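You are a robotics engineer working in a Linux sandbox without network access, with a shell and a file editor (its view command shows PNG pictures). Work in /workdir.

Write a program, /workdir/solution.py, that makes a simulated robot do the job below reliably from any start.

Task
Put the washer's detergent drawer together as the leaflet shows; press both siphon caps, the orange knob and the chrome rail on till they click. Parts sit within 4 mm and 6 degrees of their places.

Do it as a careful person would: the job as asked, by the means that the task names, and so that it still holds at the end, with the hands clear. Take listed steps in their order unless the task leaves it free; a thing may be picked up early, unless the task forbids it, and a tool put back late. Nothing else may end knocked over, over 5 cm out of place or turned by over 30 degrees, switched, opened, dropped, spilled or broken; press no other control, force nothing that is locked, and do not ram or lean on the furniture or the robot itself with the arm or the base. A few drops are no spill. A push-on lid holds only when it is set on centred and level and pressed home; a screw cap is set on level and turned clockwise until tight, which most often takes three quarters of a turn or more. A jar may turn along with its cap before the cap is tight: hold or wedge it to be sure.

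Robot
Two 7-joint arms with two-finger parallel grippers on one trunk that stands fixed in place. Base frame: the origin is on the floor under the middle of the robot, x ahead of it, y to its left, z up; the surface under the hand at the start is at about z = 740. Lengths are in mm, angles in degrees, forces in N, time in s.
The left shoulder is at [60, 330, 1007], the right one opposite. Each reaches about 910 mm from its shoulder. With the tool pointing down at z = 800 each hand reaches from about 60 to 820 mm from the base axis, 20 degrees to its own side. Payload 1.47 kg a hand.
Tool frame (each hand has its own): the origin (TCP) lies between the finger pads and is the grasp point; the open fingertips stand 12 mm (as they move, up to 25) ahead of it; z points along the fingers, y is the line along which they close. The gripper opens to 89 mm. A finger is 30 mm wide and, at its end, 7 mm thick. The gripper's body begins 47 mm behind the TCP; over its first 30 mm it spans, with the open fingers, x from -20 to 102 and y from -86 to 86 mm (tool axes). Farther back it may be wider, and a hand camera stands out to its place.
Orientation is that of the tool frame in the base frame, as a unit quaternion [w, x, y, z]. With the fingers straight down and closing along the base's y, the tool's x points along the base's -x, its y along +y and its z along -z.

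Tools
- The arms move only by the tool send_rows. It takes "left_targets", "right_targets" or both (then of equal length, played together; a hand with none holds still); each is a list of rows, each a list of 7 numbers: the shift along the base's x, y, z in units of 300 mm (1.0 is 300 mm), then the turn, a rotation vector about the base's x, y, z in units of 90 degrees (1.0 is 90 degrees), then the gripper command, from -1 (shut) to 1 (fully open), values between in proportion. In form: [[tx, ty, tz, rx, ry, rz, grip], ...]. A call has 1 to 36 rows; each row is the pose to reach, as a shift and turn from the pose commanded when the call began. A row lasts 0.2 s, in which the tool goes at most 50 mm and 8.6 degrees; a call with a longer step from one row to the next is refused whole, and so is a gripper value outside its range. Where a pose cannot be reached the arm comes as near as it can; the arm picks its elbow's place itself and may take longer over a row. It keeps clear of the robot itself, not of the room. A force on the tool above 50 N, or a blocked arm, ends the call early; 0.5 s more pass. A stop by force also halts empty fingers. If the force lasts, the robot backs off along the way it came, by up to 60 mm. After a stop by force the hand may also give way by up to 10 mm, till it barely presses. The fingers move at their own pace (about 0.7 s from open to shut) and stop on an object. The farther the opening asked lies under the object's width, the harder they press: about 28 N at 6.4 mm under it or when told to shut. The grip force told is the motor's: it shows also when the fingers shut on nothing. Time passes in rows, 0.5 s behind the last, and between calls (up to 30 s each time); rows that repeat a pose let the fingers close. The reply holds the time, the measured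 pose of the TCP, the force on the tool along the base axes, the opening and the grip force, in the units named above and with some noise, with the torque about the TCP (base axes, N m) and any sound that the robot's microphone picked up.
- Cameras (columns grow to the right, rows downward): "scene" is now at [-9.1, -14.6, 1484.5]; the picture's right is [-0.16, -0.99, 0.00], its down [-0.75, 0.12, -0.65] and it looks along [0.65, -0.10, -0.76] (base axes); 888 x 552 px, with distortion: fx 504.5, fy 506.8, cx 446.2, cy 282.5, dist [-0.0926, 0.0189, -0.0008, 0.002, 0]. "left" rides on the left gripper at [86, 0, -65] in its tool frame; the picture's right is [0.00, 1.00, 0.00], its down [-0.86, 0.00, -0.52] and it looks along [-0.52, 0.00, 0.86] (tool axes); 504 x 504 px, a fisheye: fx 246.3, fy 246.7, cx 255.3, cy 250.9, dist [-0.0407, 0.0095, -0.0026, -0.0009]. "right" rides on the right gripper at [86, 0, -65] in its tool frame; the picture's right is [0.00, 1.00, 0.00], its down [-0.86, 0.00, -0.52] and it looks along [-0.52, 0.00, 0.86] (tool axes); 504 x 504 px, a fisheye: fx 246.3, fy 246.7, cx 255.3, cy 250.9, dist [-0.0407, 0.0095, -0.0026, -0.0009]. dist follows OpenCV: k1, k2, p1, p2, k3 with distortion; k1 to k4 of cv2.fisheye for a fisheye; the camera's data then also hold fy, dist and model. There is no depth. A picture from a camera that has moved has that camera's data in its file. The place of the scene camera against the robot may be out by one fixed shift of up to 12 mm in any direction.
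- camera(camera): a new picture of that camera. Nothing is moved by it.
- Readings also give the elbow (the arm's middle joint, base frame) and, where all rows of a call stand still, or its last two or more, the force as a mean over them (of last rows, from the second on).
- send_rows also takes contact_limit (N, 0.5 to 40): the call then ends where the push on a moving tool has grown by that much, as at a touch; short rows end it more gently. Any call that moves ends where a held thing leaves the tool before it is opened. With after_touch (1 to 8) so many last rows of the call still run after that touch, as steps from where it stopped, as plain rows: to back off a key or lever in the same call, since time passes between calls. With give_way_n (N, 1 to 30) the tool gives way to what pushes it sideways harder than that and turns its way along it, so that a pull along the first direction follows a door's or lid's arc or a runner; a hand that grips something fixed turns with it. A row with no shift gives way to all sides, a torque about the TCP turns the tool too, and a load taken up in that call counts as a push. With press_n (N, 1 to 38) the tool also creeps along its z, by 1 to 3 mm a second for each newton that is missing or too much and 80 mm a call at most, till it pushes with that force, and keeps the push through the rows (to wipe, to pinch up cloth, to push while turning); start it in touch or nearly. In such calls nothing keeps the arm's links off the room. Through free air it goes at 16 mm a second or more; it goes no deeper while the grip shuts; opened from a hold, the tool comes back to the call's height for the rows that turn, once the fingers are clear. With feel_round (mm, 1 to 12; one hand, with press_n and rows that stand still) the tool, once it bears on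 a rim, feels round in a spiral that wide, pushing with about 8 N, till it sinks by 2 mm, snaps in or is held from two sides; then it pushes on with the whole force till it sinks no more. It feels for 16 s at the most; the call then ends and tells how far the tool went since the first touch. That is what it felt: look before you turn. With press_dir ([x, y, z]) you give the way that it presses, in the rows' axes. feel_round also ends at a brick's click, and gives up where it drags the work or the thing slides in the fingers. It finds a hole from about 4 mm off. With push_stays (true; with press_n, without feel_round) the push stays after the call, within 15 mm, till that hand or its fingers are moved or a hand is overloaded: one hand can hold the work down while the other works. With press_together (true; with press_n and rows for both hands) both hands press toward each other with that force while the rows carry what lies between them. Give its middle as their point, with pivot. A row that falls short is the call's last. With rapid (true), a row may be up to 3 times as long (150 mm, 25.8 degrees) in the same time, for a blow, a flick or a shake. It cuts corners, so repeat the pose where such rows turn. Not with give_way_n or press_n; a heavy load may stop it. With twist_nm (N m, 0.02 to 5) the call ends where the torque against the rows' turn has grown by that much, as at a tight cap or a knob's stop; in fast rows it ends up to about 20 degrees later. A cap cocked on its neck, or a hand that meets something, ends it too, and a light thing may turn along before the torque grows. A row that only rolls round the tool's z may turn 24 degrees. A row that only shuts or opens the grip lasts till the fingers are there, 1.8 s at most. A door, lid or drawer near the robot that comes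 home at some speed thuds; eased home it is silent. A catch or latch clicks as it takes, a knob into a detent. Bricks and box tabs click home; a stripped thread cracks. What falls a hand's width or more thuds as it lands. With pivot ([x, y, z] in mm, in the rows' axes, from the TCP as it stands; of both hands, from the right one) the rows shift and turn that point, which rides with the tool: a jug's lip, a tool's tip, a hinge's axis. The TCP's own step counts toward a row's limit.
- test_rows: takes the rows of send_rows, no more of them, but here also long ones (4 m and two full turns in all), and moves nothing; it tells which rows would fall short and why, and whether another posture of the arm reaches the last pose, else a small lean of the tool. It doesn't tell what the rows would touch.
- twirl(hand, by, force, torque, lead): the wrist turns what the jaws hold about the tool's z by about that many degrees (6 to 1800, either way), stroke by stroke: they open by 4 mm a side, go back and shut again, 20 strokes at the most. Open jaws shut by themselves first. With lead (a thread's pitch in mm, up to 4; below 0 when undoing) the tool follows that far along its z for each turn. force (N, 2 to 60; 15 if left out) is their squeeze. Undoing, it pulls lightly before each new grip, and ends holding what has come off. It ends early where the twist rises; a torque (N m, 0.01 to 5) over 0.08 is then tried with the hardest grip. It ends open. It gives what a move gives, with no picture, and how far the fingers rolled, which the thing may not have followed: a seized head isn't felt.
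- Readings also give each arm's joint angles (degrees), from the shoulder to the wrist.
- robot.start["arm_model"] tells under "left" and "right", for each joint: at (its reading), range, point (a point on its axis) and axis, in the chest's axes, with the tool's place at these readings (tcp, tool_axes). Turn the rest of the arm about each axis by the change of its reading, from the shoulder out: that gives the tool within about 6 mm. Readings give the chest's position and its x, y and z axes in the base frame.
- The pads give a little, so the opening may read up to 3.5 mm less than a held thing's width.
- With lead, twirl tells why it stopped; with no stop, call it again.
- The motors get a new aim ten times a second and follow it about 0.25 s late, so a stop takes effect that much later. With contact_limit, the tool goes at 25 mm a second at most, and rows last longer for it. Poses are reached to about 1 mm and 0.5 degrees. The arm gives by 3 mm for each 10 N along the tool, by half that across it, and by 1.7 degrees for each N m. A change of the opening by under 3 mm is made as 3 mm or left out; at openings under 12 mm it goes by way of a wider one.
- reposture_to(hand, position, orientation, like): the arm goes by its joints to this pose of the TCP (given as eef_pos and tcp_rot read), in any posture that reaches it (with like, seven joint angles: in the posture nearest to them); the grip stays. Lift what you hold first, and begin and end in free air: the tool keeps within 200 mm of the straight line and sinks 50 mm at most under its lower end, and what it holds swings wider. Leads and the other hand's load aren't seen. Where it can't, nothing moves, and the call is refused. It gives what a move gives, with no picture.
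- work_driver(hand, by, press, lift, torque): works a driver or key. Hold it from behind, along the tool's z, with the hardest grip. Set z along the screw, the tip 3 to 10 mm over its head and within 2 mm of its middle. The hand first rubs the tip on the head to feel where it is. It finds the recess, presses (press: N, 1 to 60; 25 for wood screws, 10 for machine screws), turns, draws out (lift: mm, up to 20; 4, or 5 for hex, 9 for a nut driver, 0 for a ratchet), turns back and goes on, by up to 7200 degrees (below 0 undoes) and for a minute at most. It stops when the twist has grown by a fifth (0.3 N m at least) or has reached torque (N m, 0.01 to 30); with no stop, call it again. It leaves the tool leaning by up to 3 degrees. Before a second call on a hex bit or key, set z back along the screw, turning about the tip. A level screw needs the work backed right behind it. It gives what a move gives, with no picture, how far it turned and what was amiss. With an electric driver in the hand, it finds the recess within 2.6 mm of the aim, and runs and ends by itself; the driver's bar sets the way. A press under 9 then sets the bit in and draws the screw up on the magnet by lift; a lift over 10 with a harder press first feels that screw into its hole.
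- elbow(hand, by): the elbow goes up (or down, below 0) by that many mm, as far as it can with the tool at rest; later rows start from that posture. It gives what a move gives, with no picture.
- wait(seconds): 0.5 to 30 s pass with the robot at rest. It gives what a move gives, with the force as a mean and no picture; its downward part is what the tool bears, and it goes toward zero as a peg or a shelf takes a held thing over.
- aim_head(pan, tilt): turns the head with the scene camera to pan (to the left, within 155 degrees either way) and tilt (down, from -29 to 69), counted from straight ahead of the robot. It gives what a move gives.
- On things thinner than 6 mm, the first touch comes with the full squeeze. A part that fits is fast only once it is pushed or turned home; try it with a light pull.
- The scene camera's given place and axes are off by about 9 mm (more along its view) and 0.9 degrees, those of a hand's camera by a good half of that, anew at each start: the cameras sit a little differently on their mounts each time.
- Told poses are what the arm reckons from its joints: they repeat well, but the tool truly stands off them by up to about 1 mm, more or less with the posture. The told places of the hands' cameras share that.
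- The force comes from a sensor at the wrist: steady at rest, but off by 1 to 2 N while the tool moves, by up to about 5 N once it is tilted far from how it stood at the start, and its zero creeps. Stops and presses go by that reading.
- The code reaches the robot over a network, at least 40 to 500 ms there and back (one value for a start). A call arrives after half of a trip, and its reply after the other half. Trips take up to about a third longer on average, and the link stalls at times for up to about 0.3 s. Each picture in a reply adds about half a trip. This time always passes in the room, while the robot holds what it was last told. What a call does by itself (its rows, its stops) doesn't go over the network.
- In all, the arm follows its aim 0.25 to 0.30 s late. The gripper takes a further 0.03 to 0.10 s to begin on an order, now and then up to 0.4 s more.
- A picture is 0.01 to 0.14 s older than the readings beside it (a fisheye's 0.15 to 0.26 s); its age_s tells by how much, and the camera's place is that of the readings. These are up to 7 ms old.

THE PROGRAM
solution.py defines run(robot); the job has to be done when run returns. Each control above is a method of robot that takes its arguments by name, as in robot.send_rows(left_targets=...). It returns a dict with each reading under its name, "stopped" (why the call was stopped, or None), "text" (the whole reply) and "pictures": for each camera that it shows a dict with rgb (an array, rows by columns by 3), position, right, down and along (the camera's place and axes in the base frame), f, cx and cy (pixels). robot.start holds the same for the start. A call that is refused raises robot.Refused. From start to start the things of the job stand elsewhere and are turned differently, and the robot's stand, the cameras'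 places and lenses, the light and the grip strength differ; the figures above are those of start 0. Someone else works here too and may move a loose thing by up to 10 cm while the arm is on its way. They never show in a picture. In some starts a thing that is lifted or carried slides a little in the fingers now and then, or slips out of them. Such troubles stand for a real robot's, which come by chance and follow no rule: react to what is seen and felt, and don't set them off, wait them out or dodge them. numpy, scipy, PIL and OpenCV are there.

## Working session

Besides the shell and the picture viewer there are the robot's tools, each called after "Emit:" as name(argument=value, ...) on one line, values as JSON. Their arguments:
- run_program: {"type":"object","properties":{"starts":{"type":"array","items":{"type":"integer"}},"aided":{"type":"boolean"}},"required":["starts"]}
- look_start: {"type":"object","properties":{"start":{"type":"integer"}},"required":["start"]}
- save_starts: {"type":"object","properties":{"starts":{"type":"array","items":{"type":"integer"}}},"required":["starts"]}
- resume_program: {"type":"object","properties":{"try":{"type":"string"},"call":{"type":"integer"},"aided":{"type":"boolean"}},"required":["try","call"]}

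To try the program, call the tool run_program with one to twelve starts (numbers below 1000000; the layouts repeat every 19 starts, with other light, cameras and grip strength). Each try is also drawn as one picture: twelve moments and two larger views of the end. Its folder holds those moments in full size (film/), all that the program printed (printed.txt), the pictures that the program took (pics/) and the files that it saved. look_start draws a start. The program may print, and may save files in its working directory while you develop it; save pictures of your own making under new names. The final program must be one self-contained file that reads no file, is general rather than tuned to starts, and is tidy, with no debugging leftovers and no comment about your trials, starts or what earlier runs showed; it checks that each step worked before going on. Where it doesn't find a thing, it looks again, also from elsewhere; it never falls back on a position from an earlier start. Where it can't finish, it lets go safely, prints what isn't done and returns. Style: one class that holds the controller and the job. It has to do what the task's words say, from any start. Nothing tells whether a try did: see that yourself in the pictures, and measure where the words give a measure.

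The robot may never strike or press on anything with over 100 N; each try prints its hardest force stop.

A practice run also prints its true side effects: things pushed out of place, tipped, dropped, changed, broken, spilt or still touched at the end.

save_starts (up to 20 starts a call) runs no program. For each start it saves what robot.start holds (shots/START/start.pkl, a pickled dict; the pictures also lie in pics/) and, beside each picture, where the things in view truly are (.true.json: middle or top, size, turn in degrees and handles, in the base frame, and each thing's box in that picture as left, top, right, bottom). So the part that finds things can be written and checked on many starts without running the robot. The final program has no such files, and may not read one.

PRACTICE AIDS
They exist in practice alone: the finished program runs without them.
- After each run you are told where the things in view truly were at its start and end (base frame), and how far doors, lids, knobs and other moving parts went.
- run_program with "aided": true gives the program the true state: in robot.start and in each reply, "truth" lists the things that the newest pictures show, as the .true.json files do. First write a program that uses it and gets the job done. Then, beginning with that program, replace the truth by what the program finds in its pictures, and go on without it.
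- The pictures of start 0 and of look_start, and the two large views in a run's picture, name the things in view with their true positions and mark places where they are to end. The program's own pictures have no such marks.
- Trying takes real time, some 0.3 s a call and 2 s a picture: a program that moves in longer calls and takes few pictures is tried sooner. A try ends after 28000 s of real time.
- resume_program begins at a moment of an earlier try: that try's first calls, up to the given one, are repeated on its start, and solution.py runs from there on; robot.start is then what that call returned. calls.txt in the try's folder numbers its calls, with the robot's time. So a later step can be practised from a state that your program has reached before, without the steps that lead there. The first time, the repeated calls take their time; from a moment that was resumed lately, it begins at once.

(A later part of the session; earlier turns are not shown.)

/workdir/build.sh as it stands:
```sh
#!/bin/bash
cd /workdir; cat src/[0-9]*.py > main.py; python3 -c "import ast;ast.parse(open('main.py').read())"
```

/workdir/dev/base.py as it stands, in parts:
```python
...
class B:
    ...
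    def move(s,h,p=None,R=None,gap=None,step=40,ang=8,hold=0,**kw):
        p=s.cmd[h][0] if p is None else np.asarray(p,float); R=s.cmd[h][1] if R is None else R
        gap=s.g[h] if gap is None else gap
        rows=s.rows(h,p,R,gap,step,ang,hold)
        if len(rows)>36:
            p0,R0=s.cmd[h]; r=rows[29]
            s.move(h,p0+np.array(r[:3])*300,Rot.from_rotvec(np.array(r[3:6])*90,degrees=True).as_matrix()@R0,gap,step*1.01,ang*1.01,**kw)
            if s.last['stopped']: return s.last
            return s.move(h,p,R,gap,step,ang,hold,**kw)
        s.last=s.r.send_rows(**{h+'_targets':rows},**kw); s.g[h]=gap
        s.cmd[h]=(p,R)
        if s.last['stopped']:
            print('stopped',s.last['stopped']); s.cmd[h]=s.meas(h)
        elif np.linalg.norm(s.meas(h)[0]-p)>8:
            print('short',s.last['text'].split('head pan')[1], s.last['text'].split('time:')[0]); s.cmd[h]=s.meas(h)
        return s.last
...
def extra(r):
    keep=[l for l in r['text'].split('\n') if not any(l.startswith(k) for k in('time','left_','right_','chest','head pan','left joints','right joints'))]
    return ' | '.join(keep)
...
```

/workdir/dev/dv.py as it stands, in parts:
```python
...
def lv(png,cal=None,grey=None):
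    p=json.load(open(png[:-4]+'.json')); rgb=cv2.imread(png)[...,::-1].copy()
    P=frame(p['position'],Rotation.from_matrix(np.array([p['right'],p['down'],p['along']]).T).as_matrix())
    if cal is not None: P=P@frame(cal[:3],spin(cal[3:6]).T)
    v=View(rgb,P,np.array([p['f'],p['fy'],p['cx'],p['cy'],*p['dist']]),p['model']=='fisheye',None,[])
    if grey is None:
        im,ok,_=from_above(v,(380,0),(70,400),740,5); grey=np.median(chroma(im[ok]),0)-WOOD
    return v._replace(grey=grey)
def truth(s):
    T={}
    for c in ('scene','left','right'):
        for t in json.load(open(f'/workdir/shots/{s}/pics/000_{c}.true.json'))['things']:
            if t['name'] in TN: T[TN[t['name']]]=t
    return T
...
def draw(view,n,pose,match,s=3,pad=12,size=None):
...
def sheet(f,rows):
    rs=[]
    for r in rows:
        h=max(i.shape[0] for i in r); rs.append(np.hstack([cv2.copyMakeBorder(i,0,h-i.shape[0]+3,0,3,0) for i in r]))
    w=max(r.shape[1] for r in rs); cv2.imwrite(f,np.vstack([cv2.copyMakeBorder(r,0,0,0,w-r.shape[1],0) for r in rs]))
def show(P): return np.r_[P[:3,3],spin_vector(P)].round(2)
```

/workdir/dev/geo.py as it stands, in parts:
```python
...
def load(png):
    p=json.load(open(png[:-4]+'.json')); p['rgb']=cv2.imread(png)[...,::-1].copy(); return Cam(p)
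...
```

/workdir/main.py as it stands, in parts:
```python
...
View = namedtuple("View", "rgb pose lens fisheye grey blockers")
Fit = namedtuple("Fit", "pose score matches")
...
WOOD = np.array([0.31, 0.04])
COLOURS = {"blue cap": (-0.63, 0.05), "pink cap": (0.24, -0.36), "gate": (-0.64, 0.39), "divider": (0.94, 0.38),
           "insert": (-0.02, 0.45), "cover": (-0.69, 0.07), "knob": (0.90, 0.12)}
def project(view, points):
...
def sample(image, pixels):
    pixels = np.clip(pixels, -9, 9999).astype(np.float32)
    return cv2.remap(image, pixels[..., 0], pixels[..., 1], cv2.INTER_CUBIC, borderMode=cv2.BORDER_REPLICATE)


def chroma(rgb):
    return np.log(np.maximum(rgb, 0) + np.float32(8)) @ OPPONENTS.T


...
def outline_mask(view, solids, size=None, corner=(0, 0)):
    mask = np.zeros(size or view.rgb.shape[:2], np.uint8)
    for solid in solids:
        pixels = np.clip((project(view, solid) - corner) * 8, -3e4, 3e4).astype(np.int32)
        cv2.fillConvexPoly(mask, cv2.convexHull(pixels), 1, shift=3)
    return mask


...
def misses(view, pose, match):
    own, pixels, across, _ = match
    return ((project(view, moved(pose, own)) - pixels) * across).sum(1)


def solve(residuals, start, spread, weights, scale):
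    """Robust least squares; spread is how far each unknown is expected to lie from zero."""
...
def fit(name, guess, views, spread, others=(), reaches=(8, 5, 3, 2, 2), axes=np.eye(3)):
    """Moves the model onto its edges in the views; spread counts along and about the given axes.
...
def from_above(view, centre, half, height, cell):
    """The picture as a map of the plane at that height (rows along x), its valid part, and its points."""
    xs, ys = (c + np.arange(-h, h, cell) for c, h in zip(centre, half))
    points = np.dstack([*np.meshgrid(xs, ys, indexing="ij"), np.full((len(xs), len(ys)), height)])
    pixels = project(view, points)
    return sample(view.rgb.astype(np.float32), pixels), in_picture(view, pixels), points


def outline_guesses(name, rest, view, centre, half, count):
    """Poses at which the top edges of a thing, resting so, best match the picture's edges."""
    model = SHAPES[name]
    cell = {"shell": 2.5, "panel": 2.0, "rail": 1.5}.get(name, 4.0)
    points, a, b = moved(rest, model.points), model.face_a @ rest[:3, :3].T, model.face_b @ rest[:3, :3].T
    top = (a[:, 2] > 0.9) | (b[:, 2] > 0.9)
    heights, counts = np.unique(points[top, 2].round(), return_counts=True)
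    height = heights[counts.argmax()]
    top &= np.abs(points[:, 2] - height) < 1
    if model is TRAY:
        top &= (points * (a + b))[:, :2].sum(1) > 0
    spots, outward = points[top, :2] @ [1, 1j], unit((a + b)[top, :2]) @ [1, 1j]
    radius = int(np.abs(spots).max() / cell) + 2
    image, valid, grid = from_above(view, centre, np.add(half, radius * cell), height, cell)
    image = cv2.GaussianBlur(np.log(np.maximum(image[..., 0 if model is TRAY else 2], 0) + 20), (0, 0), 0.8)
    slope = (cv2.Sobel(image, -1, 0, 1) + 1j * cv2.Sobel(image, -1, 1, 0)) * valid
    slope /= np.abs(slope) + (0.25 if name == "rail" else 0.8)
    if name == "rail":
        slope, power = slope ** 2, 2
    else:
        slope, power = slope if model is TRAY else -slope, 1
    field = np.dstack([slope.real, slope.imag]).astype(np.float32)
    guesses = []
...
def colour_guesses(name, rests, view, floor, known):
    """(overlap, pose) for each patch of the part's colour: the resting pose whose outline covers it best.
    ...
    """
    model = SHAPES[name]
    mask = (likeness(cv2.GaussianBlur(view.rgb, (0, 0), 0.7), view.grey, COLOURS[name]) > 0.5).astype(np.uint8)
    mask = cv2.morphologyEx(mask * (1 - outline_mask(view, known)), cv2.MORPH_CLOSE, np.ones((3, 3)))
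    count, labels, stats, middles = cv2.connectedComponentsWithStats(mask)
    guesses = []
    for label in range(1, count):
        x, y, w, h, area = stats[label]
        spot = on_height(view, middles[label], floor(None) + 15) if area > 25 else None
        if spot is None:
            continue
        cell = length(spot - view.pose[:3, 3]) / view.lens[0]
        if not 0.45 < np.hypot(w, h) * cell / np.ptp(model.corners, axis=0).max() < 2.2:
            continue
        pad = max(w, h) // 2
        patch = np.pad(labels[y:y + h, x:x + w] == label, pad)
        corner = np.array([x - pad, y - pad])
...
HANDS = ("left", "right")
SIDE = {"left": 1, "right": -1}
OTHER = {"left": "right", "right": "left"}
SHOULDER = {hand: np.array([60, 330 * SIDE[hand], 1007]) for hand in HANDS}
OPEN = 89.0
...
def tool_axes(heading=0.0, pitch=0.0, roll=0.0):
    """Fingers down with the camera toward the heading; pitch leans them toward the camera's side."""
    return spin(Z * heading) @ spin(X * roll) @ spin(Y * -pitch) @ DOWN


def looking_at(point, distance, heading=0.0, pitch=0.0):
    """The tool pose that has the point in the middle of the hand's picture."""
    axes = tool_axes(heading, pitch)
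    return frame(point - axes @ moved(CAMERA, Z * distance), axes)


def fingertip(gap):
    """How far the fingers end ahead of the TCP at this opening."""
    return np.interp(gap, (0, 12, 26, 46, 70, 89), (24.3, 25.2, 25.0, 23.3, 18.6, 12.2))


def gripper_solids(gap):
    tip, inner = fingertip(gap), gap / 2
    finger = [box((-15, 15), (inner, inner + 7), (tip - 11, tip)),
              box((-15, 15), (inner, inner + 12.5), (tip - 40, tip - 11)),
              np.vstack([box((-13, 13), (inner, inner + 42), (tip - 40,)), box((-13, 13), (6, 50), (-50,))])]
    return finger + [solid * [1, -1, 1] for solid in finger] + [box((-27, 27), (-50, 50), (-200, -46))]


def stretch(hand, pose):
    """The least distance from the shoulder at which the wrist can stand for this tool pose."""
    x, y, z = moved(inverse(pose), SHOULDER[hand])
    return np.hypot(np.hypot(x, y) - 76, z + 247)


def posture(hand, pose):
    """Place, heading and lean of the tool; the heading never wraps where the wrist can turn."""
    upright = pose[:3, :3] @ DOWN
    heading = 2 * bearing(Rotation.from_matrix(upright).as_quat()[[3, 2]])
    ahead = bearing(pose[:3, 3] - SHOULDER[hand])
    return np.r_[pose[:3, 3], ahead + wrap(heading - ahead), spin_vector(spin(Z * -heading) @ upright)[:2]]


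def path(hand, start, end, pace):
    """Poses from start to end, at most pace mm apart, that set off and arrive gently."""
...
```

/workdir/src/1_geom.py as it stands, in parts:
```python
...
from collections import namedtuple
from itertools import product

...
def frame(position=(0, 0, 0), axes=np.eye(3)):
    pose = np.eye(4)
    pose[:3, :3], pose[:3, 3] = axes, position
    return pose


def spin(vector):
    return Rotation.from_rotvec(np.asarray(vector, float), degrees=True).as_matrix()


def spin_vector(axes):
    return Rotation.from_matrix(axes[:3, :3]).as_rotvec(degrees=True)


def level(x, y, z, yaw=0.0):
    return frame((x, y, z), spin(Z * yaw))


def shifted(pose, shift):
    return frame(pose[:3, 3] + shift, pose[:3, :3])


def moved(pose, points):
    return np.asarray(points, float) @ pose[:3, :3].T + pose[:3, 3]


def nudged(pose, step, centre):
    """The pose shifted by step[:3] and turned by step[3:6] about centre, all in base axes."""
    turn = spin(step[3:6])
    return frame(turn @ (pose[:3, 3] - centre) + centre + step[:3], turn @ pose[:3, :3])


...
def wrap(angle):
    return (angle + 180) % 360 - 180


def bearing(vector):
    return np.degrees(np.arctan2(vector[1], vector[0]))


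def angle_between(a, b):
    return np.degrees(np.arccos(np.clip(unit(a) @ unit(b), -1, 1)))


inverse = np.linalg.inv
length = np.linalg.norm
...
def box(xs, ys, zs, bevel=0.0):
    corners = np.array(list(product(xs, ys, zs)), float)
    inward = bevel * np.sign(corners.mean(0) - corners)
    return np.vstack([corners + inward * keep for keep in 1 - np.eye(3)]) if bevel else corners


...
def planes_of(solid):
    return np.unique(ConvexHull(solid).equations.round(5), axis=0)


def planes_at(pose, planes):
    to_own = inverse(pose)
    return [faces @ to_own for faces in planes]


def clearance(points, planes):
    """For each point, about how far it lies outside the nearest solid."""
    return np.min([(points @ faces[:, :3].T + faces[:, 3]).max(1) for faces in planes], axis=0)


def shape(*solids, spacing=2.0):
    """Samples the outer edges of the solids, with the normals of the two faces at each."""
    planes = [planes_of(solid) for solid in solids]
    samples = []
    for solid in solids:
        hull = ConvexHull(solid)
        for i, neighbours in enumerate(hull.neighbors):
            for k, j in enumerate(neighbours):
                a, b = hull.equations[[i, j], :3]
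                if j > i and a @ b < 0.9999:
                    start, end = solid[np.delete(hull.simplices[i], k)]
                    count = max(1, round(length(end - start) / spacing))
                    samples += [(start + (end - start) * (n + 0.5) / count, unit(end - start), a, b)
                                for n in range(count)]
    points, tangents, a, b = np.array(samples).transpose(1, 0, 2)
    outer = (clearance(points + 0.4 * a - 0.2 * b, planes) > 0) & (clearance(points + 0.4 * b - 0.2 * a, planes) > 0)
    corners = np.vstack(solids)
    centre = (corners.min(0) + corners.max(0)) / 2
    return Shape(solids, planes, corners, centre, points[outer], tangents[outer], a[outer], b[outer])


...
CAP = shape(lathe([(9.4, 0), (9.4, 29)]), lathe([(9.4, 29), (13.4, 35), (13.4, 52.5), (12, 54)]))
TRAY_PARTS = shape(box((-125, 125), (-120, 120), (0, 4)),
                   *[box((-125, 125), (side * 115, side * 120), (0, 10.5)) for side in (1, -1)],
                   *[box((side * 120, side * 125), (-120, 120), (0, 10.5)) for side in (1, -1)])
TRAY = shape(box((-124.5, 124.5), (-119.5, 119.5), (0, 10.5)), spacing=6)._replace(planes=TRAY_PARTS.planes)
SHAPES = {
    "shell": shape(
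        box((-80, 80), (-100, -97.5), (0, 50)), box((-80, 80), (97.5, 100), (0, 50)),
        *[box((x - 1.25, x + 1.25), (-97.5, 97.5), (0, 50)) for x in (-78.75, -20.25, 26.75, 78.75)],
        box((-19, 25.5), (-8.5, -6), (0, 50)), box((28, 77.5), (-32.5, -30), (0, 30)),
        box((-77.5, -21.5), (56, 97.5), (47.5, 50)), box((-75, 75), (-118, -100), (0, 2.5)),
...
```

```bash
cd /workdir && python3 - <<'E'
s=open('src/2_vision.py').read()
s=s.replace('def outline_guesses(name, rest, view, centre, half, count):\n    """Poses at which the top edges of a thing, resting so, best match the picture\'s edges."""',
 'def outline_guesses(name, rest, view, centre, half, count, known=()):\n    """Poses at which the top edges of a thing, resting so, best match the edges outside the known solids."""')
s=s.replace('''    image = cv2.GaussianBlur(np.log(''','''    valid &= sample(cv2.dilate(outline_mask(view, known), np.ones((7, 7))), project(view, grid)) == 0
    image = cv2.GaussianBlur(np.log(''')
s=s.replace('''    for solid in solids:
        pixels = np.clip((project(view, solid) - corner) * 8, -3e4, 3e4).astype(np.int32)
        cv2.fillConvexPoly(mask, cv2.convexHull(pixels), 1, shift=3)''','''    for solid in solids:
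        if (moved(inverse(view.pose), solid)[:, 2] > 1).all():
            pixels = np.clip((project(view, solid) - corner) * 8, -3e4, 3e4).astype(np.int32)
            cv2.fillConvexPoly(mask, cv2.convexHull(pixels), 1, shift=3)''')
s=s.replace("floor(None) + 15","floor(view.pose[:3, 3]) + 15")
open('src/2_vision.py','w').write(s)
s=open('src/1_geom.py').read()
s=s.replace('''TRAY = shape(box((-124.5, 124.5), (-119.5, 119.5), (0, 10.5)), spacing=6)._replace(planes=TRAY_PARTS.planes)''','''TRAY = shape(box((-124.5, 124.5), (-119.5, 119.5), (0, 10.5)), spacing=6)._replace(
    solids=TRAY_PARTS.solids, planes=TRAY_PARTS.planes)''')
open('src/1_geom.py','w').write(s)
s=open('src/3_hand.py').read()
s=s.replace('''def stretch(hand, pose):''','''@cache
def gripper(gap):
    return shape(*gripper_solids(gap), box((62, 104), (-16, 16), (-90, -47)), box((-45, 62), (-45, 45), (-280, -100)),
                 spacing=4)


def stretch(hand, pose):''')
s+='''# ---------------------------------------------------------------- the parts, in the order of the leaflet

# seat: the part's place in the shell. entry: the height at which its underside hangs clear of the shell.
# grips: (cost, middle, closing direction, width). supplied: how it is turned on its tray.
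Part = namedtuple("Part", "hand seat entry grips supplied snaps")
Grasp = namedtuple("Grasp", "cost tool width opening part direct")

CAP_GRIPS = [(0, (0, 0, 44), Y, 26), (30, (0, 0, 27), Z, 54)]
TAB_GRIPS = [(0, (0, 0, 53), Y, 12), (12, (0, 0, 56), X, 26)]
PARTS = {
    "blue cap": Part("left", (3.2, 60, 6), 56, CAP_GRIPS, None, True),
    "pink cap": Part("left", (52.6, 60, 6), 56, CAP_GRIPS, None, True),
    "gate": Part("left", (-49.5, -5, 2.5), 57, TAB_GRIPS, -90, False),
    "divider": Part("left", (52.7, 12, 2.5), 57, TAB_GRIPS, -90, False),
    "insert": Part("right", (52.7, -65, 2.5), 57, [(0, (0, 0, 54), Y, 60), (5, (0, 0, 54), X, 46)], -90, False),
    "cover": Part("right", (3.2, -53, 41), 58, [(0, (0, 0, 19), Y, 30), (5, (0, 0, 19), X, 14)], 0, False),
    "knob": Part("left", (-49.5, 76.5, 50), 65, [(0, (0, 0, 10), Y, 24)], None, True),
    "panel": Part("right", (0, -114.5, 2.5), 56, [(0, (0, 0, 58), Y, 12)], -90, False),
    "rail": Part("right", (0, -114.5, 71), 86, [(0, (0, 0, 8), Y, 22)], -90, True),
}


def resting(name, turn):
    """The part turned so, with its middle over the origin and its lowest point on the level plane."""
    model, pose = SHAPES[name], frame(axes=spin(turn))
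    pose = shifted(pose, -moved(pose, model.centre))
    return shifted(pose, -Z * moved(pose, model.corners)[:, 2].min())


def equivalents(name, pose):
    """The poses in which the part looks the same, the one to prefer first."""
    if PARTS[name].supplied is None:
        if abs(pose[2, 2]) > 0.9:
            return [pose @ level(0, 0, 0, turn) for turn in range(0, 360, 15)]
        return [pose @ level(0, 0, 0, bearing(pose[2, :2]) + turn) for turn in (0, 180)]
    if name == "panel" or abs(wrap(bearing(pose[:3, 0]) - PARTS[name].supplied)) < 90:
        return [pose]
    return [pose @ level(0, 0, 0, 180)]


'''
open('src/3_hand.py','w').write(s)
s=open('src/1_geom.py').read()
s=s.replace("from itertools import product","from functools import cache\nfrom itertools import product")
open('src/1_geom.py','w').write(s)
E
cat > src/4_job.py <<'E'
# ---------------------------------------------------------------- the job

TABLE = 740.0
SHELL_GRIP = np.array([3.25, -7.25, 30.0])
CLEAR = 92.0  # above the table: everything on it is lower than this
REACH = 640.0


class Setback(Exception):
    """A step did not go as planned."""


class DrawerAssembly:
    def __init__(self, robot):
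        self.robot, self.reading = robot, robot.start
        self.opening = dict.fromkeys(HANDS, OPEN)
        self.mount = dict.fromkeys(("scene", *HANDS), np.eye(4))
        self.grey = {}
        self.table = TABLE
        self.at = {}  # where each thing was last seen
        self.fitted = []
        self.held = {}  # hand: (name, the part's pose in the tool frame)

    # ------------------------------------------------------------ moving

    def tool(self, hand):
        axes = Rotation.from_quat(np.roll(self.reading[f"{hand}_tcp_rot"], -1)).as_matrix()
        return frame(self.reading[f"{hand}_eef_pos"], axes)

    def gap(self, hand):
        return self.reading[f"{hand}_finger_gap"]

    def rows(self, hand, poses):
        start, grip = self.tool(hand), 2 * self.opening[hand] / OPEN - 1
        return {f"{hand}_targets": [np.r_[(pose - start)[:3, 3] / 300, spin_vector(pose @ inverse(start)) / 90,
                                          grip].tolist() for pose in poses]}

    def send(self, hand, poses, **options):
        self.reading = self.robot.send_rows(**self.rows(hand, poses), **options)

    def move(self, hand, goal, gap=None, pace=45):
        """Goes to the goal through free air."""
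        if gap is not None:
            self.opening[hand] = gap
        poses = path(hand, self.tool(hand), goal, pace)
        if len(poses) > 22:
            self.move(hand, poses[len(poses) // 2], pace=pace)
            return self.move(hand, goal, pace=pace)
        self.send(hand, poses + [goal])
        if self.reading["stopped"]:
            raise Setback(self.reading["stopped"])
        error = goal @ inverse(self.tool(hand))
        if length((goal - self.tool(hand))[:3, 3]) > 15 or length(spin_vector(error)) > 5:
            raise Setback(f"the {hand} hand does not reach that far")

    def touch(self, hand, shift, force, pace=4):
        """Goes slowly by that shift, or until the tool is pushed; returns whether it was."""
        start = self.tool(hand)
        count = int(min(length(shift) / pace + 1, 36))
        self.send(hand, [shifted(start, shift * (n + 1) / count) for n in range(count)], contact_limit=force)
        return bool(self.reading["stopped"])

    def grip(self, hand, gap):
        self.opening[hand] = float(np.clip(gap, 0, OPEN))
        self.send(hand, [self.tool(hand)] * 2)

    def lowest(self, hand, pose):
        """The height of the lowest point of the hand and its load, with the tool at that pose."""
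        corners = gripper(round(self.opening[hand])).corners
        if hand in self.held:
            name, held = self.held[hand]
            corners = np.vstack([corners, moved(held, SHAPES[name].corners)])
        return moved(pose, corners)[:, 2].min()

    def above(self, hand, pose):
        """The pose, raised as far as it takes for the hand and its load to pass over everything."""
        return shifted(pose, Z * max(self.table + CLEAR - self.lowest(hand, pose), 0))

    def travel(self, hand, goal, gap=None):
        """Goes up, across and down to the goal."""
        start, end = self.above(hand, self.tool(hand)), self.above(hand, goal)
        if start[2, 3] > self.tool(hand)[2, 3] + 3:
            self.move(hand, start, pace=25)
        self.move(hand, end, gap)
        if end[2, 3] > goal[2, 3]:
            self.move(hand, goal, pace=20)

    def reset_arm(self, hand):
        """Takes the arm to its waiting place, in a posture with every joint far from its ends."""
        place = np.array([420.0, 380 * SIDE[hand], 1000])
        if length(self.tool(hand)[:3, 3] - place) > 200:
            self.move(hand, frame(place, self.tool(hand)[:3, :3]))
        self.reading = self.robot.reposture_to(hand=hand, position=place.tolist(), orientation=[0.0, 1.0, 0.0, 0.0],
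                                               like=[0.0, 0.0, 0.0, 115.0, 0.0, 65.0, 0.0])

    def park(self, hand):
        place = frame((420, 380 * SIDE[hand], 1000), tool_axes())
        if length((place - self.tool(hand))[:3, 3]) > 20:
            self.travel(hand, place)

    # ------------------------------------------------------------ looking

    def picture(self, camera):
        shot = self.robot.camera(camera=camera)["pictures"][camera]
        axes = Rotation.from_matrix(np.array([shot["right"], shot["down"], shot["along"]]).T).as_matrix()
        lens = np.array([shot["f"], shot["fy"], shot["cx"], shot["cy"], *shot["dist"]])
        blockers = [planes_of(moved(self.tool(hand), solid)) for hand in HANDS
                    for solid in gripper_solids(self.gap(hand))]
        view = View(np.ascontiguousarray(shot["rgb"]), frame(shot["position"], axes) @ self.mount[camera], lens,
                    camera != "scene", None, blockers)
        if camera not in self.grey:
            image, valid, _ = from_above(view, (380, 0), (70, 450), TABLE, 5)
            self.grey[camera] = np.median(chroma(image[valid]), axis=0) - WOOD
        return view._replace(grey=self.grey[camera])

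    def planes(self, *without):
        return [faces for name, pose in self.at.items() if name not in without
                for faces in planes_at(pose, SHAPES[name].planes)]

    def solids(self, names):
        return [moved(self.at[name], solid) for name in names if name in self.at for solid in SHAPES[name].solids]

    def seat(self, name):
        return self.at["shell"] @ frame(PARTS[name].seat)

    def set_shell(self, pose):
        for name in self.fitted:
            self.at[name] = pose @ inverse(self.at["shell"]) @ self.at[name]
        self.at["shell"] = pose

    def floor(self, point):
        """The height of the tray or table under the point."""
        on_tray = any((np.abs(moved(inverse(pose), point)[:2]) < (125, 120)).all()
                      for name, pose in self.at.items() if SHAPES[name] is TRAY)
        return self.table + 4 * on_tray

    def find_large(self, name, view, centre, half, spread):
        guesses = outline_guesses(name, level(0, 0, self.table), view, centre, half, 3)
        return max((fit(name, guess, [view], spread) for guess in guesses), key=lambda found: found.score)

    def locate(self, name, view, centre):
        """The best fit for a loose part in the view."""
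        rests = [resting(name, Y * 87 if SHAPES[name] is CAP else Y * 0)]
        if name in COLOURS:
            guesses = [pose for overlap, pose in colour_guesses(name, rests, view, self.floor, self.solids(self.fitted))
                       if overlap > 0.45][:4]
        else:
            known = [solid for solid in self.solids(set(self.at) - {name}) if np.ptp(solid[:, 2]) > 5]
            guesses = [pose for rest in rests for pose in outline_guesses(
                name, shifted(rest, Z * self.floor(centre)), view, centre[:2], (130, 130), 3, known)]
        if name == "panel":
            guesses += [pose @ level(0, 0, 0, 180) for pose in guesses]
        if name in self.at:
            guesses.append(self.at[name])
        spread = (8, 8, 0.7, 3, 3, 10) if SHAPES[name] is CAP else (8, 8, 0.3, 0.2, 0.2, 10)
        return max((fit(name, guess, [view], spread, self.planes(name)) for guess in guesses),
                   key=lambda found: found.score, default=Fit(None, 0.0, []))

    def observe(self, hand, centre):
        """Takes a picture and notes the loose things near the centre; returns the names of those seen."""
        view = self.picture(hand)
        tray = f"{hand} tray"
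        found = fit(tray, self.at[tray], [view], (15, 15, 0.3, 0.2, 0.2, 5), reaches=(20, 10, 5, 3, 2))
        if found.score > 0.5:
            self.at[tray] = found.pose
        seen = []
        for name, part in PARTS.items():
            near = length(self.at[name][:2, 3] - centre[:2]) < 200 if name in self.at else part.hand == hand
            if near and name not in self.fitted:
                found = self.locate(name, view, centre)
                if found.score > 0.55:
                    self.at[name] = found.pose
                    seen.append(name)
        return seen

    def search(self, name):
        """Looks for the part till it is seen, and returns the hand to take it with."""
        centre = moved(self.at[name], SHAPES[name].centre) if name in self.at else self.at[f"{PARTS[name].hand} tray"][:3, 3]
        hand = "left" if centre[1] > 0 else "right"
        self.park(OTHER[hand])
        for heading, pitch in ((0, 31), (30, 20), (-30, 40)):
            self.travel(hand, looking_at(centre, 270, heading, pitch), gap=OPEN)
            if name in self.observe(hand, centre):
                return hand
        raise Setback(f"the {name} is not to be seen")

    def calibrate(self, hand):
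        """Finds how the hand's camera sits on its mount from views of the shell from several sides."""
        views = []
        for heading, pitch, aside in ((-90, 0, (60, 0)), (-30, 31, (-30, -70)), (30, -10, (-30, 70)), (90, 0, (60, 0))):
            self.travel(hand, looking_at(moved(self.at["shell"], (*aside, 50)), 220, heading, pitch))
            views.append(self.picture(hand))
        singles = [fit("shell", self.at["shell"], [view], (15, 15, 15, 2, 2, 5), reaches=(16, 8, 5, 3, 2))
                   for view in views]
        guess, matches = singles[0].pose, [single.matches[0] for single in singles]

        def state(x):
            return nudged(guess, x[:6], guess[:3, 3]), frame(x[6:9], spin(x[9:]))

        def residuals(x):
            shell, mount = state(x)
            return np.concatenate([misses(view._replace(pose=view.pose @ mount), shell, match)
                                   for view, match in zip(views, matches)])

        x = np.zeros(12)
        for scale in (10, 2, 0.6):
            x = solve(residuals, x, np.array([30, 30, 30, 3, 3, 5, 5, 5, 10, 1, 1, 1.0]),
                      np.concatenate([match[3] for match in matches]), scale)
        shell, change = state(x)
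        self.at["shell"] = level(*shell[:3, 3], bearing(shell[:3, 0]))
        self.mount[hand] = self.mount[hand] @ change
        self.table = shell[2, 3]
        print(hand, [round(single.score, 2) for single in singles], np.mean(np.abs(residuals(x)) < 1), x.round(2), shell[:3, 3])

    def free_spot(self, view, half, wish, counts_as_free=()):
        """The place nearest to the wish at which a patch of that half size is bare table."""
        image, valid, grid = from_above(view, (450, 0), (300, 500), self.table, 5)
        bare = valid & (length(chroma(image) - view.grey - WOOD, axis=-1) < 0.17)
        bare |= sample(cv2.dilate(outline_mask(view, counts_as_free), np.ones((9, 9))), project(view, grid)) > 0
        taken = cv2.blur(np.float32(~bare), (half[1] * 2 // 5 | 1, half[0] * 2 // 5 | 1))
        cost = 3000 * taken + length(grid[..., :2] - wish, axis=-1)
        return grid.reshape(-1, 3)[cost.argmin()]

    # ------------------------------------------------------------ the shell

    def survey(self):
        """Finds the shell and the trays with the head's camera, and a place to work at."""
        self.reading = self.robot.aim_head(pan=0, tilt=52)
        view = self.picture("scene")
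        found = self.find_large("shell", view, (580, 0), (250, 300), (10, 10, 10, 1, 1, 5))
        self.at["shell"] = found.pose
        for hand in HANDS:
            tray = self.find_large(f"{hand} tray", view, (620, 260 * SIDE[hand]), (200, 200), (10, 10, 1, 0.3, 0.3, 5))
            print(hand, tray.score, tray.pose[:3, 3])
            self.at[f"{hand} tray"] = tray.pose
        return self.free_spot(view, (120, 160), (440, 0), [moved(found.pose, SHAPES["shell"].corners)])

    def bring_shell(self, spot):
        shell = self.at["shell"]
        hand = "left" if shell[1, 3] > 0 else "right"
        self.travel(hand, looking_at(moved(shell, Z * 50), 230, 0, 31), gap=24)
        view = self.picture(hand)
        found = self.find_large("shell", view, shell[:2, 3], (120, 120), (15, 15, 15, 1, 1, 5))
        ray = moved(found.pose, SHELL_GRIP) - view.pose[:3, 3]
        shell = shifted(found.pose, ray * (self.table - found.pose[2, 3]) / ray[2])
        shell = level(*shell[:3, 3], bearing(shell[:3, 0]))
        grasp = frame(moved(shell, SHELL_GRIP) + Z * fingertip(0), tool_axes(bearing(shell[:3, 0])))
        self.travel(hand, shifted(grasp, Z * 40))
        if self.touch(hand, Z * -40, 6):
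            raise Setback("the fingers landed on the shell")
        self.grip(hand, 0)
        held = inverse(self.tool(hand)) @ shell
        self.move(hand, shifted(grasp, Z * 35), pace=12)
        goal = shifted(level(*spot) @ inverse(held), Z * 35)
        self.move(hand, frame(goal[:3, 3], self.tool(hand)[:3, :3]), pace=25)
        self.move(hand, goal)
        self.touch(hand, Z * -45, 4)
        self.at["shell"] = self.tool(hand) @ held
        self.grip(hand, 24)
        return hand

    # ------------------------------------------------------------ taking a part

    def room(self, pose, gap, things):
        """How far the gripper stays from the table and from these things, given as (name, pose)."""
        hand = gripper(round(gap))
        points = moved(pose, hand.points)
        least = points[:, 2].min() - self.table
        for name, place in things:
            model = SHAPES[name]
            own = moved(inverse(place), points)
            near = ((own > model.corners.min(0) - 8) & (own < model.corners.max(0) + 8)).all(1)
            if near.any():
                least = min(least, clearance(own[near], model.planes).min(),
                            clearance(moved(inverse(pose) @ place, model.points), hand.planes).min())
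        return least

    def grasps(self, name, hand):
        """Every way of taking the part that the arm reaches, the easiest first."""
        found = []
        for part, (cost, middle, closing, width) in product(equivalents(name, self.at[name]), PARTS[name].grips):
            middle, closing = moved(part, middle), part[:3, :3] @ closing
            if abs(closing[2]) > 0.2:
                continue
            to_seat = self.seat(name) @ inverse(part)
            for turn, pitch, roll, depth in product((90, -90), (0, 12, -12, 24, -24, 45, 55), (0, 3, -3, 6, -6), (9, 6, 3)):
                heading = bearing(closing) + turn
                axes = tool_axes(heading, pitch, roll)
                tool = frame(middle + axes[:, 2] * (depth - fingertip(width)), axes)
                twist = abs(wrap(heading - bearing(middle - SHOULDER[hand])))
                if twist > 125 or stretch(hand, tool) > REACH or (pitch > 30 and stretch(hand, tool) > 450):
                    continue
                placing = to_seat @ tool
                lean, facing = angle_between(placing[:3, 2], -Z), abs(posture(hand, placing)[3])
                direct = lean < 47 and facing < 100
                effort = cost + 0.5 * abs(pitch) + 5 * abs(roll) + 3 * (9 - depth) + 0.05 * twist
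                if direct:
                    found.append(Grasp(effort + 0.7 * lean + 0.1 * facing, tool, width, 0, part, True))
                found.append(Grasp(effort + 300, tool, width, 0, part, False))
        return sorted(found, key=lambda grasp: grasp.cost)

    def choose_grasp(self, name, hand):
        """The easiest grasp that keeps the fingers off everything else, there and in the shell."""
        around = [(other, pose) for other, pose in self.at.items() if other != name]
        built = [(other, self.at[other]) for other in ("shell", *self.fitted)]
        for grasp in self.grasps(name, hand):
            placing = self.seat(name) @ inverse(grasp.part) @ grasp.tool
            if self.room(grasp.tool, grasp.width, around) < 1.5:
                continue
            if grasp.direct and self.room(placing, grasp.width + 5, built) < 1:
                continue
            for opening in (grasp.width + 18, grasp.width + 10):
                if all(self.room(grasp.tool @ frame(Z * -back), opening, self.at.items()) > 1.5 for back in (0, 12, 30, 60)):
                    return grasp._replace(opening=opening)
        raise Setback(f"there is no room to take the {name}")

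    def take(self, name, hand):
        """Picks the part up, after a last look from just above it, and returns the grasp used."""
        for _ in range(4):
            grasp, before = self.choose_grasp(name, hand), moved(self.at[name], SHAPES[name].centre)
            self.travel(hand, grasp.tool @ frame(Z * -55), gap=grasp.opening)
            if name not in self.observe(hand, before):
                raise Setback(f"the {name} is gone from where it was")
            grasp = self.choose_grasp(name, hand)
            if length((grasp.tool @ frame(Z * -55) - self.tool(hand))[:3, 3]) < 12:
                break
        self.move(hand, grasp.tool @ frame(Z * -30), gap=grasp.opening, pace=20)
        if self.touch(hand, (grasp.tool - self.tool(hand))[:3, 3], 5):
            raise Setback(f"the fingers met something on the way to the {name}")
        held = inverse(self.tool(hand)) @ grasp.part
        self.grip(hand, grasp.width - 9)
        print("took", name, round(grasp.cost), posture(hand, grasp.tool).round(1), grasp.width, self.gap(hand))
        if not -4 < self.gap(hand) - grasp.width < 2.5:
            raise Setback(f"the fingers did not close on the {name}")
        middle = next(middle for _, middle, _, width in PARTS[name].grips if width == grasp.width)
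        self.held[hand] = name, shifted(held, -Y * moved(held, middle)[1])
        del self.at[name]
        self.move(hand, shifted(self.tool(hand), Z * 22), pace=6)
        return grasp

    def lay_down(self, hand):
        """Puts the held part on the bare table, turned so that it can be taken again for its place."""
        name, held = self.held[hand]
        part = self.tool(hand) @ held
        spot = np.array([self.at["shell"][0, 3] + 10, self.at["shell"][1, 3] + 190 * SIDE[hand], self.table])
        turn = spin(Z * (-60 * SIDE[hand] - bearing(-part[:3, 2])))
        goal = frame(axes=turn) @ part
        goal = shifted(goal, spot - moved(goal, SHAPES[name].centre))
        goal = shifted(goal, Z * (self.table - moved(goal, SHAPES[name].corners)[:, 2].min()))
        self.travel(hand, shifted(goal, Z * 12) @ inverse(held))
        self.touch(hand, Z * -20, 2, pace=2)
        self.release(hand, 18)

    def release(self, hand, margin):
        name, held = self.held.pop(hand)
        self.at[name] = self.tool(hand) @ held
        self.grip(hand, self.gap(hand) + margin)
        self.move(hand, shifted(self.tool(hand), Z * 25), pace=10)

    # ------------------------------------------------------------ fitting a part

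    def measure(self, hand):
        """Measures the held part against the shell with both hands' cameras."""
        name, held = self.held[hand]
        views = [self.picture(camera) for camera in (hand, OTHER[hand])]
        tool = self.tool(hand)
        covers = self.planes("shell") + planes_at(tool @ held, SHAPES[name].planes)
        shell = fit("shell", self.at["shell"], views, (5, 5, 0.5, 0.2, 0.2, 2), covers)
        self.set_shell(shell.pose)
        for n, view in enumerate(views):
            seen = fit("shell", shell.pose, [view], (0.7, 0.7, 0.7, 0.1, 0.1, 0.2), covers, reaches=(3, 2))
            views[n] = view._replace(pose=shell.pose @ inverse(seen.pose) @ view.pose)
        found = fit(name, tool @ held, views, (4, 1, 4, 1, 6, 1), self.planes(), axes=tool[:3, :3])
        print("measure", name, round(shell.score, 2), round(found.score, 2),
              (inverse(self.seat(name)) @ found.pose)[:3, 3].round(1), spin_vector(inverse(self.seat(name)) @ found.pose).round(1))
        if found.score < 0.4:
            raise Setback(f"the {name} is not seen in the hand")
        self.held[hand] = name, inverse(tool) @ found.pose

    def over_seat(self, hand, height):
        """The tool pose that holds the part square over its seat, its underside at that height in the shell."""
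        name, held = self.held[hand]
        return shifted(self.seat(name), Z * (height - PARTS[name].seat[2])) @ inverse(held)

    def put_in(self, hand):
        name, _ = self.held[hand]
        part, watcher = PARTS[name], OTHER[hand]
        self.travel(hand, self.over_seat(hand, part.entry + 4))
        self.travel(watcher, looking_at(moved(self.at["shell"], (*part.seat[:2], part.entry + 10)), 280, 90 * SIDE[watcher], -29), gap=OPEN)
        for _ in range(3):
            self.measure(hand)
            goal, tool = self.over_seat(hand, part.entry), self.tool(hand)
            self.move(hand, goal, pace=10)
            if length((goal - tool)[:2, 3]) < 1.0 and length(spin_vector(goal @ inverse(tool))) < 1.0:
                break
        touched = self.touch(hand, self.over_seat(hand, part.seat[2] - 6)[:3, 3] - self.tool(hand)[:3, 3], 6, pace=2)
        place = inverse(self.at["shell"]) @ self.tool(hand) @ self.held[hand][1]
        print("down", name, touched, place[:3, 3].round(1), self.reading[f"{hand}_force"], self.reading["text"][:300].split("time:")[0])
        self.picture(watcher)
        self.release(hand, 6)
        self.fitted.append(name)

    def press(self, name, hand):
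        top = moved(self.at[name], Z * SHAPES[name].corners[:, 2].max())
        self.travel(hand, frame(top + Z * (fingertip(0) + 14), tool_axes()), gap=0)
        touched = self.touch(hand, Z * -30, 3, pace=2)
        first = self.tool(hand)
        print("touch", touched, first[2, 3] - fingertip(0) - self.table)
        self.send(hand, [first] * 12, press_n=36)
        print("pressed", (self.tool(hand) - first)[:3, 3], self.reading["text"])
        self.move(hand, shifted(first, Z * 10), pace=10)
        self.touch(hand, Z * -30, 3, pace=2)
        print("touch", self.tool(hand)[2, 3] - fingertip(0) - self.table)
        self.move(hand, shifted(first, Z * 20), pace=10)

    def fit_part(self, name):
        while True:
            hand = self.search(name)
            if self.take(name, hand).direct:
                break
            self.lay_down(hand)
        self.put_in(hand)
        if PARTS[name].snaps:
            self.press(name, hand)

    def prepare(self):
        for hand in HANDS:
            self.reset_arm(hand)
        first = self.bring_shell(self.survey())
        for hand in (first, OTHER[first]):
            self.calibrate(hand)
            self.park(hand)
E
./build.sh; cat > dev/hook.py <<'E'
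"dev wrapper: logs calls, keeps overlays of fits, saves the state at checkpoints"
from dv import *
import main,time,traceback,os
LOG=[]
_fit=main.fit
def fit_logged(name,guess,views,*a,**k):
    f=_fit(name,guess,views,*a,**k); LOG.append((name,views,f)); return f
main.fit=fit_logged
class Spy:
    def __init__(s,r,n=0): s.r=r; s.n=n; s.Refused=r.Refused; s.start=r.start; s.t=r.start['time']
    def __getattr__(s,k):
        def call(**kw):
            out=getattr(s.r,k)(**kw); s.n+=1; s.t=out.get('time',s.t)
            txt=' | '.join(l for l in out['text'].split('\n') if l and not l.startswith(('time','left_','right_','chest','head pan','left joints','right joints')))
            if txt and k!='camera' and 'changed by as much' not in txt[:140] or 'click' in txt or 'thud' in txt: print(f'   [{s.n} {k} t={s.t}]',txt[:400],out.get('left_joint angles'),out.get('right_joint angles'))
            return out
        return call
class Dev(DrawerAssembly):
    rows_=[]
    def save(s,tag):
        pickle.dump({k:v for k,v in s.__dict__.items() if k not in('robot','reading')},open(f'state_{s.robot.n}.pkl','wb')); print(f'== {tag}: call {s.robot.n} t={s.robot.t} real={time.time()-T0:.0f}')
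    def crops(s,name,views,f,tag,size=250):
        out=[]
        for v,m in zip(views,f.matches):
            im=draw(v,name,f.pose,m,size=size); cv2.putText(im,f'{s.robot.n} {tag} {f.score:.2f}',(2,12),0,.4,(0,255,255),1); out.append(im)
        return out
    def locate(s,name,view,centre):
        f=super().locate(name,view,centre)
        if name==s.now:
            print('  locate',name,round(f.score,2),None if f.pose is None else np.r_[moved(f.pose,SHAPES[name].centre).round(1),round(bearing(f.pose[:3,0]),1)])
            if f.pose is not None: CROPS.extend(s.crops(name,[view],f,'loc'))
        return f
    def measure(s,hand):
        try: return super().measure(hand)
        finally:
            n,vs,f=LOG[-1]; CROPS.extend(s.crops(n,vs,f,'hand')); del LOG[:]
    def fit_part(s,name):
        s.now=name; s.save('before '+name); return super().fit_part(name)
    now=None
CROPS=[]; T0=time.time()
def finish():
    if CROPS:
        for k in range(0,len(CROPS),35): sheet(f'fits{k//35}.png',[CROPS[i:i+7] for i in range(k,min(k+35,len(CROPS)),7)])
def start(robot,state=None):
    n=int(state.split('_')[-1][:-4]) if state else 0
    j=Dev(Spy(robot,n))
    if state: j.__dict__.update(pickle.load(open(state,'rb')))
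    return j
E
cat > solution.py <<'E'
import sys; sys.path.insert(0,'/workdir/dev')
from hook import *
def run(robot):
    j=start(robot)
    try:
        j.prepare()
        for n in PARTS: j.fit_part(n)
    except Exception: traceback.print_exc(file=sys.stdout)
    finish()
E
python3 - <<'E'
import sys,time; sys.path.insert(0,'/workdir/dev')
from dv import *
for s in range(19):
    v=lv(f'/workdir/shots/{s}/pics/000_scene.png'); T=truth(s)
    j=DrawerAssembly.__new__(DrawerAssembly); j.table=740
    out=[]
    for h in HANDS:
        f=j.find_large(h+' tray',v,(620,260*SIDE[h]),(200,200),(10,10,1,.3,.3,5)); t=T.get(h+' tray')
        out.append((round(f.score,2),show(f.pose)[[0,1,5]],t and (t['centre'][:2],t['yaw'])))
    print(s,out)
E
```

```text
0 [(0.87, array([691.68, 235.68,  82.76]), ([658.0, 223.0], -97.0)), (0.76, array([ 700.04, -332.02,   80.82]), ([658.0, -327.0], -99.0))]
1 [(0.92, array([593.11, 233.67,  93.9 ]), ([598.0, 218.0], -86.0)), (0.8, array([ 618.35, -309.73,    5.13]), ([618.0, -308.0], -85.0))]
2 [(0.9, array([612.5 , 344.99,  -0.5 ]), ([613.0, 316.0], -90.0)), (0.66, array([ 596.32, -219.6 ,    5.37]), ([606.0, -222.0], -84.0))]
3 [(0.93, array([621.94, 251.4 ,  94.39]), ([604.0, 227.0], -86.0)), (0.8, array([ 628.52, -284.77,    6.52]), ([612.0, -272.0], -84.0))]
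4 [(0.84, array([657.51, 206.37,  90.44]), ([649.0, 206.0], -89.0)), (0.96, array([ 666.03, -325.44,  177.97]), None)]
5 [(0.62, array([723.35,  94.09,   1.11]), None), (0.49, array([ 681.98, -330.4 ,   81.75]), ([711.0, -343.0], -95.0))]
6 [(0.92, array([580.9 , 243.37,  90.3 ]), ([601.0, 232.0], -90.0)), (0.79, array([ 608.35, -272.88,    7.53]), None)]
7 [(0.94, array([628.76, 205.19,  87.53]), ([613.0, 222.0], -92.0)), (0.82, array([ 620.86, -307.06,   78.82]), ([609.0, -284.0], -100.0))]
8 [(0.92, array([597.9 , 250.39,  93.35]), ([621.0, 228.0], -87.0)), (0.73, array([ 594.37, -254.69,    7.81]), ([614.0, -273.0], -83.0))]
9 [(0.85, array([676.82, 223.47, 176.28]), ([670.0, 210.0], -93.0)), (0.65, array([ 656.26, -365.64,  176.  ]), None)]
10 [(0.88, array([607.57, 119.36,  97.8 ]), ([613.0, 120.0], -83.0)), (0.8, array([ 620.14, -365.47,  176.07]), ([609.0, -366.0], -95.0))]
11 [(0.82, array([656.02, 235.97,  -0.64]), ([653.0, 238.0], -90.0)), (0.71, array([ 660.16, -320.63,   97.  ]), ([657.0, -301.0], -82.0))]
12 [(0.7, array([716.92, 254.42,  89.95]), ([712.0, 233.0], -90.0)), (0.46, array([ 713.23, -304.12,    4.05]), ([714.0, -309.0], -86.0))]
13 [(0.95, array([667.92, 345.33,  92.99]), ([674.0, 317.0], -86.0)), (0.68, array([ 657.31, -165.16,    5.89]), ([666.0, -185.0], -84.0))]
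14 [(0.9, array([625.88, 285.21,  85.48]), ([609.0, 286.0], -94.0)), (0.82, array([ 615.01, -254.59,   83.  ]), None)]
15 [(0.8, array([677.34, 193.26,  -0.22]), ([655.0, 178.0], -91.0)), (0.91, array([ 712.13, -375.48,    6.52]), None)]
16 [(0.75, array([624.94, 261.03,  95.22]), ([620.0, 268.0], -85.0)), (0.83, array([ 610.1 , -283.91,  174.09]), ([609.0, -272.0], -96.0))]
17 [(0.77, array([689.21, 344.36,  93.  ]), None), (0.64, array([ 685.01, -207.15,  175.73]), ([661.0, -175.0], -93.0))]
18 [(0.84, array([609.4 , 260.35,  85.03]), ([618.0, 252.0], -95.0)), (0.79, array([ 609.29, -288.19,    0.21]), None)]
```

```bash
cd /workdir && python3 - <<'E'
s=open('src/4_job.py').read()
s=s.replace('''        found = fit(tray, self.at[tray], [view], (15, 15, 0.3, 0.2, 0.2, 5), reaches=(20, 10, 5, 3, 2))
''','''        found = max((fit(tray, self.at[tray] @ level(0, 0, 0, turn), [view], (15, 15, 0.3, 0.2, 0.2, 5),
                         reaches=(25, 12, 6, 3, 2)) for turn in (0, 90)), key=lambda found: found.score)
''')
open('src/4_job.py','w').write(s)
E
./build.sh
```

```text
(no output)
```

Emit:
run_program(starts=[9])

```text
start 9: the program ran to its end; ended at 495 s after 224 calls; force stops 0; side effects: none; picture: runs/008_start9/film.png
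truly, at the start (base frame, mm): detergent drawer shell middle [577.0, -95.0, 769.0], turned -96.0 degrees; liquid gate middle [727.0, 147.0, 775.0], turned -93.0 degrees; drawer divider middle [733.0, 267.0, 775.0], turned -93.0 degrees; prewash insert middle [611.0, -286.0, 773.0], turned -93.0 degrees; softener cover middle [603.0, -421.0, 756.0], turned -3.0 degrees; drawer front panel middle [740.0, -364.0, 782.0], turned -93.0 degrees; blue siphon cap middle [687.0, 222.0, 757.0], turned 55.0 degrees; pink siphon cap middle [594.0, 187.0, 757.0], turned -43.0 degrees; release knob middle [624.0, 282.0, 752.0], turned -93.0 degrees; chrome grip rail middle [676.0, -360.0, 751.0], turned -93.0 degrees; drawer insert tray middle [670.0, 210.0, 749.0], turned -93.0 degrees
truly, at the end (base frame, mm): detergent drawer shell middle [434.0, -9.0, 769.0], turned 0.0 degrees; liquid gate middle [727.0, 147.0, 775.0], turned -93.0 degrees; drawer divider middle [733.0, 267.0, 775.0], turned -93.0 degrees; prewash insert middle [611.0, -286.0, 773.0], turned -93.0 degrees; softener cover middle [603.0, -421.0, 756.0], turned -3.0 degrees; drawer front panel middle [740.0, -364.0, 782.0], turned -93.0 degrees; blue siphon cap middle [419.0, 150.0, 752.0], turned 51.0 degrees; pink siphon cap middle [596.0, 189.0, 757.0], turned 47.0 degrees; release knob middle [624.0, 282.0, 752.0], turned -93.0 degrees; chrome grip rail middle [676.0, -360.0, 751.0], turned -93.0 degrees; drawer insert tray middle [670.0, 210.0, 749.0], turned -93.0 degrees; drawer front tray middle [661.0, -360.0, 749.0], turned -93.0 degrees
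2 [434.8 204.4 768.4 -60.7   0.    0. ] 26 25.2
  locate blue cap 0.91 [443.3 189.7 752.1 121.1]
  locate blue cap 0.94 [442.9 190.2 751.7 124.5]
took blue cap 302 [434.4 204.9 768.3 -60.1   0.    0. ] 26 25.2
  locate blue cap 0.93 [443.6 190.6 751.7 -63.1]
  locate blue cap 0.95 [443.  190.8 751.1 -61.5]
took blue cap 302 [434.6 205.6 768.1 -60.3   0.    0. ] 26 25.2
  locate blue cap 0.94 [443.9 190.5 750.7 -59.6]
  locate blue cap 0.97 [443.7 190.7 751.7 127.2]
took blue cap 302 [435.2 205.5 768.4 -60.3   0.    0. ] 26 25.2
  locate blue cap 0.91 [442.7 190.7 752.1 112.8]
  locate blue cap 0.95 [442.  190.7 751.4 103.6]
took blue cap 302 [433.4 205.4 767.9 -59.6   0.    0. ] 26 25.2
  locate blue cap 0.92 [443.9 190.  751.1 -63.5]
  locate blue cap 1.0 [443.1 190.5 750.7 -62.2]
took blue cap 302 [434.6 205.2 767.8 -60.2   0.    0. ] 26 25.2
  locate blue cap 0.93 [443.3 190.6 750.6 -60.2]
  locate blue cap 0.98 [443.  190.7 751.8 124.3]
took blue cap 302 [434.5 205.4 768.5 -60.1   0.    0. ] 26 25.2
  locate blue cap 0.91 [443.9 190.6 752.2 112.7]
  locate blue cap 0.97 [443.6 190.5 751.7 130.9]
took blue cap 302 [435.2 205.2 768.4 -60.4   0.    0. ] 26 25.2
  locate blue cap 0.93 [443.3 189.9 752.  115.8]
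  locate blue cap 0.99 [443.1 190.1 751.6 137.4]
took blue cap 302 [434.5 204.7 768.3 -59.5   0.    0. ] 26 25.2
   [224 send_rows t=495.2] heard: thud | stopped in row 6 (left hand): the held thing left the tool; the commanded pose is now the measured one [17.5, -4.9, 1.0, 141.6, 0.0, 43.3, -41.0] [-32.2, -23.7, 21.1, 132.9, 8.8, 69.4, -16.0]
Traceback (most recent call last):
  File "solution.py", line 7, in run
    for n in PARTS: j.fit_part(n)
                    ~~~~~~~~~~^^^
  File "/workdir/dev/hook.py", line 38, in fit_part
    s.now=name; s.save('before '+name); return super().fit_part(name)
                                               ~~~~~~~~~~~~~~~~^^^^^^
  File "/workdir/main.py", line 964, in fit_part
    self.lay_down(hand)
    ~~~~~~~~~~~~~^^^^^^
  File "/workdir/main.py", line 893, in lay_down
    self.travel(hand, shifted(goal, Z * 12) @ inverse(held))
    ~~~~~~~~~~~^^^^^^^^^^^^^^^^^^^^^^^^^^^^^^^^^^^^^^^^^^^^^
  File "/workdir/main.py", line 625, in travel
    self.move(hand, start, pace=25)
    ~~~~~~~~~^^^^^^^^^^^^^^^^^^^^^^
  File "/workdir/main.py", line 593, in move
    raise Setback(self.reading["stopped"])
main.Setback: stopped in row 6 (left hand): the held thing left the tool; the commanded pose is now the measured one
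```

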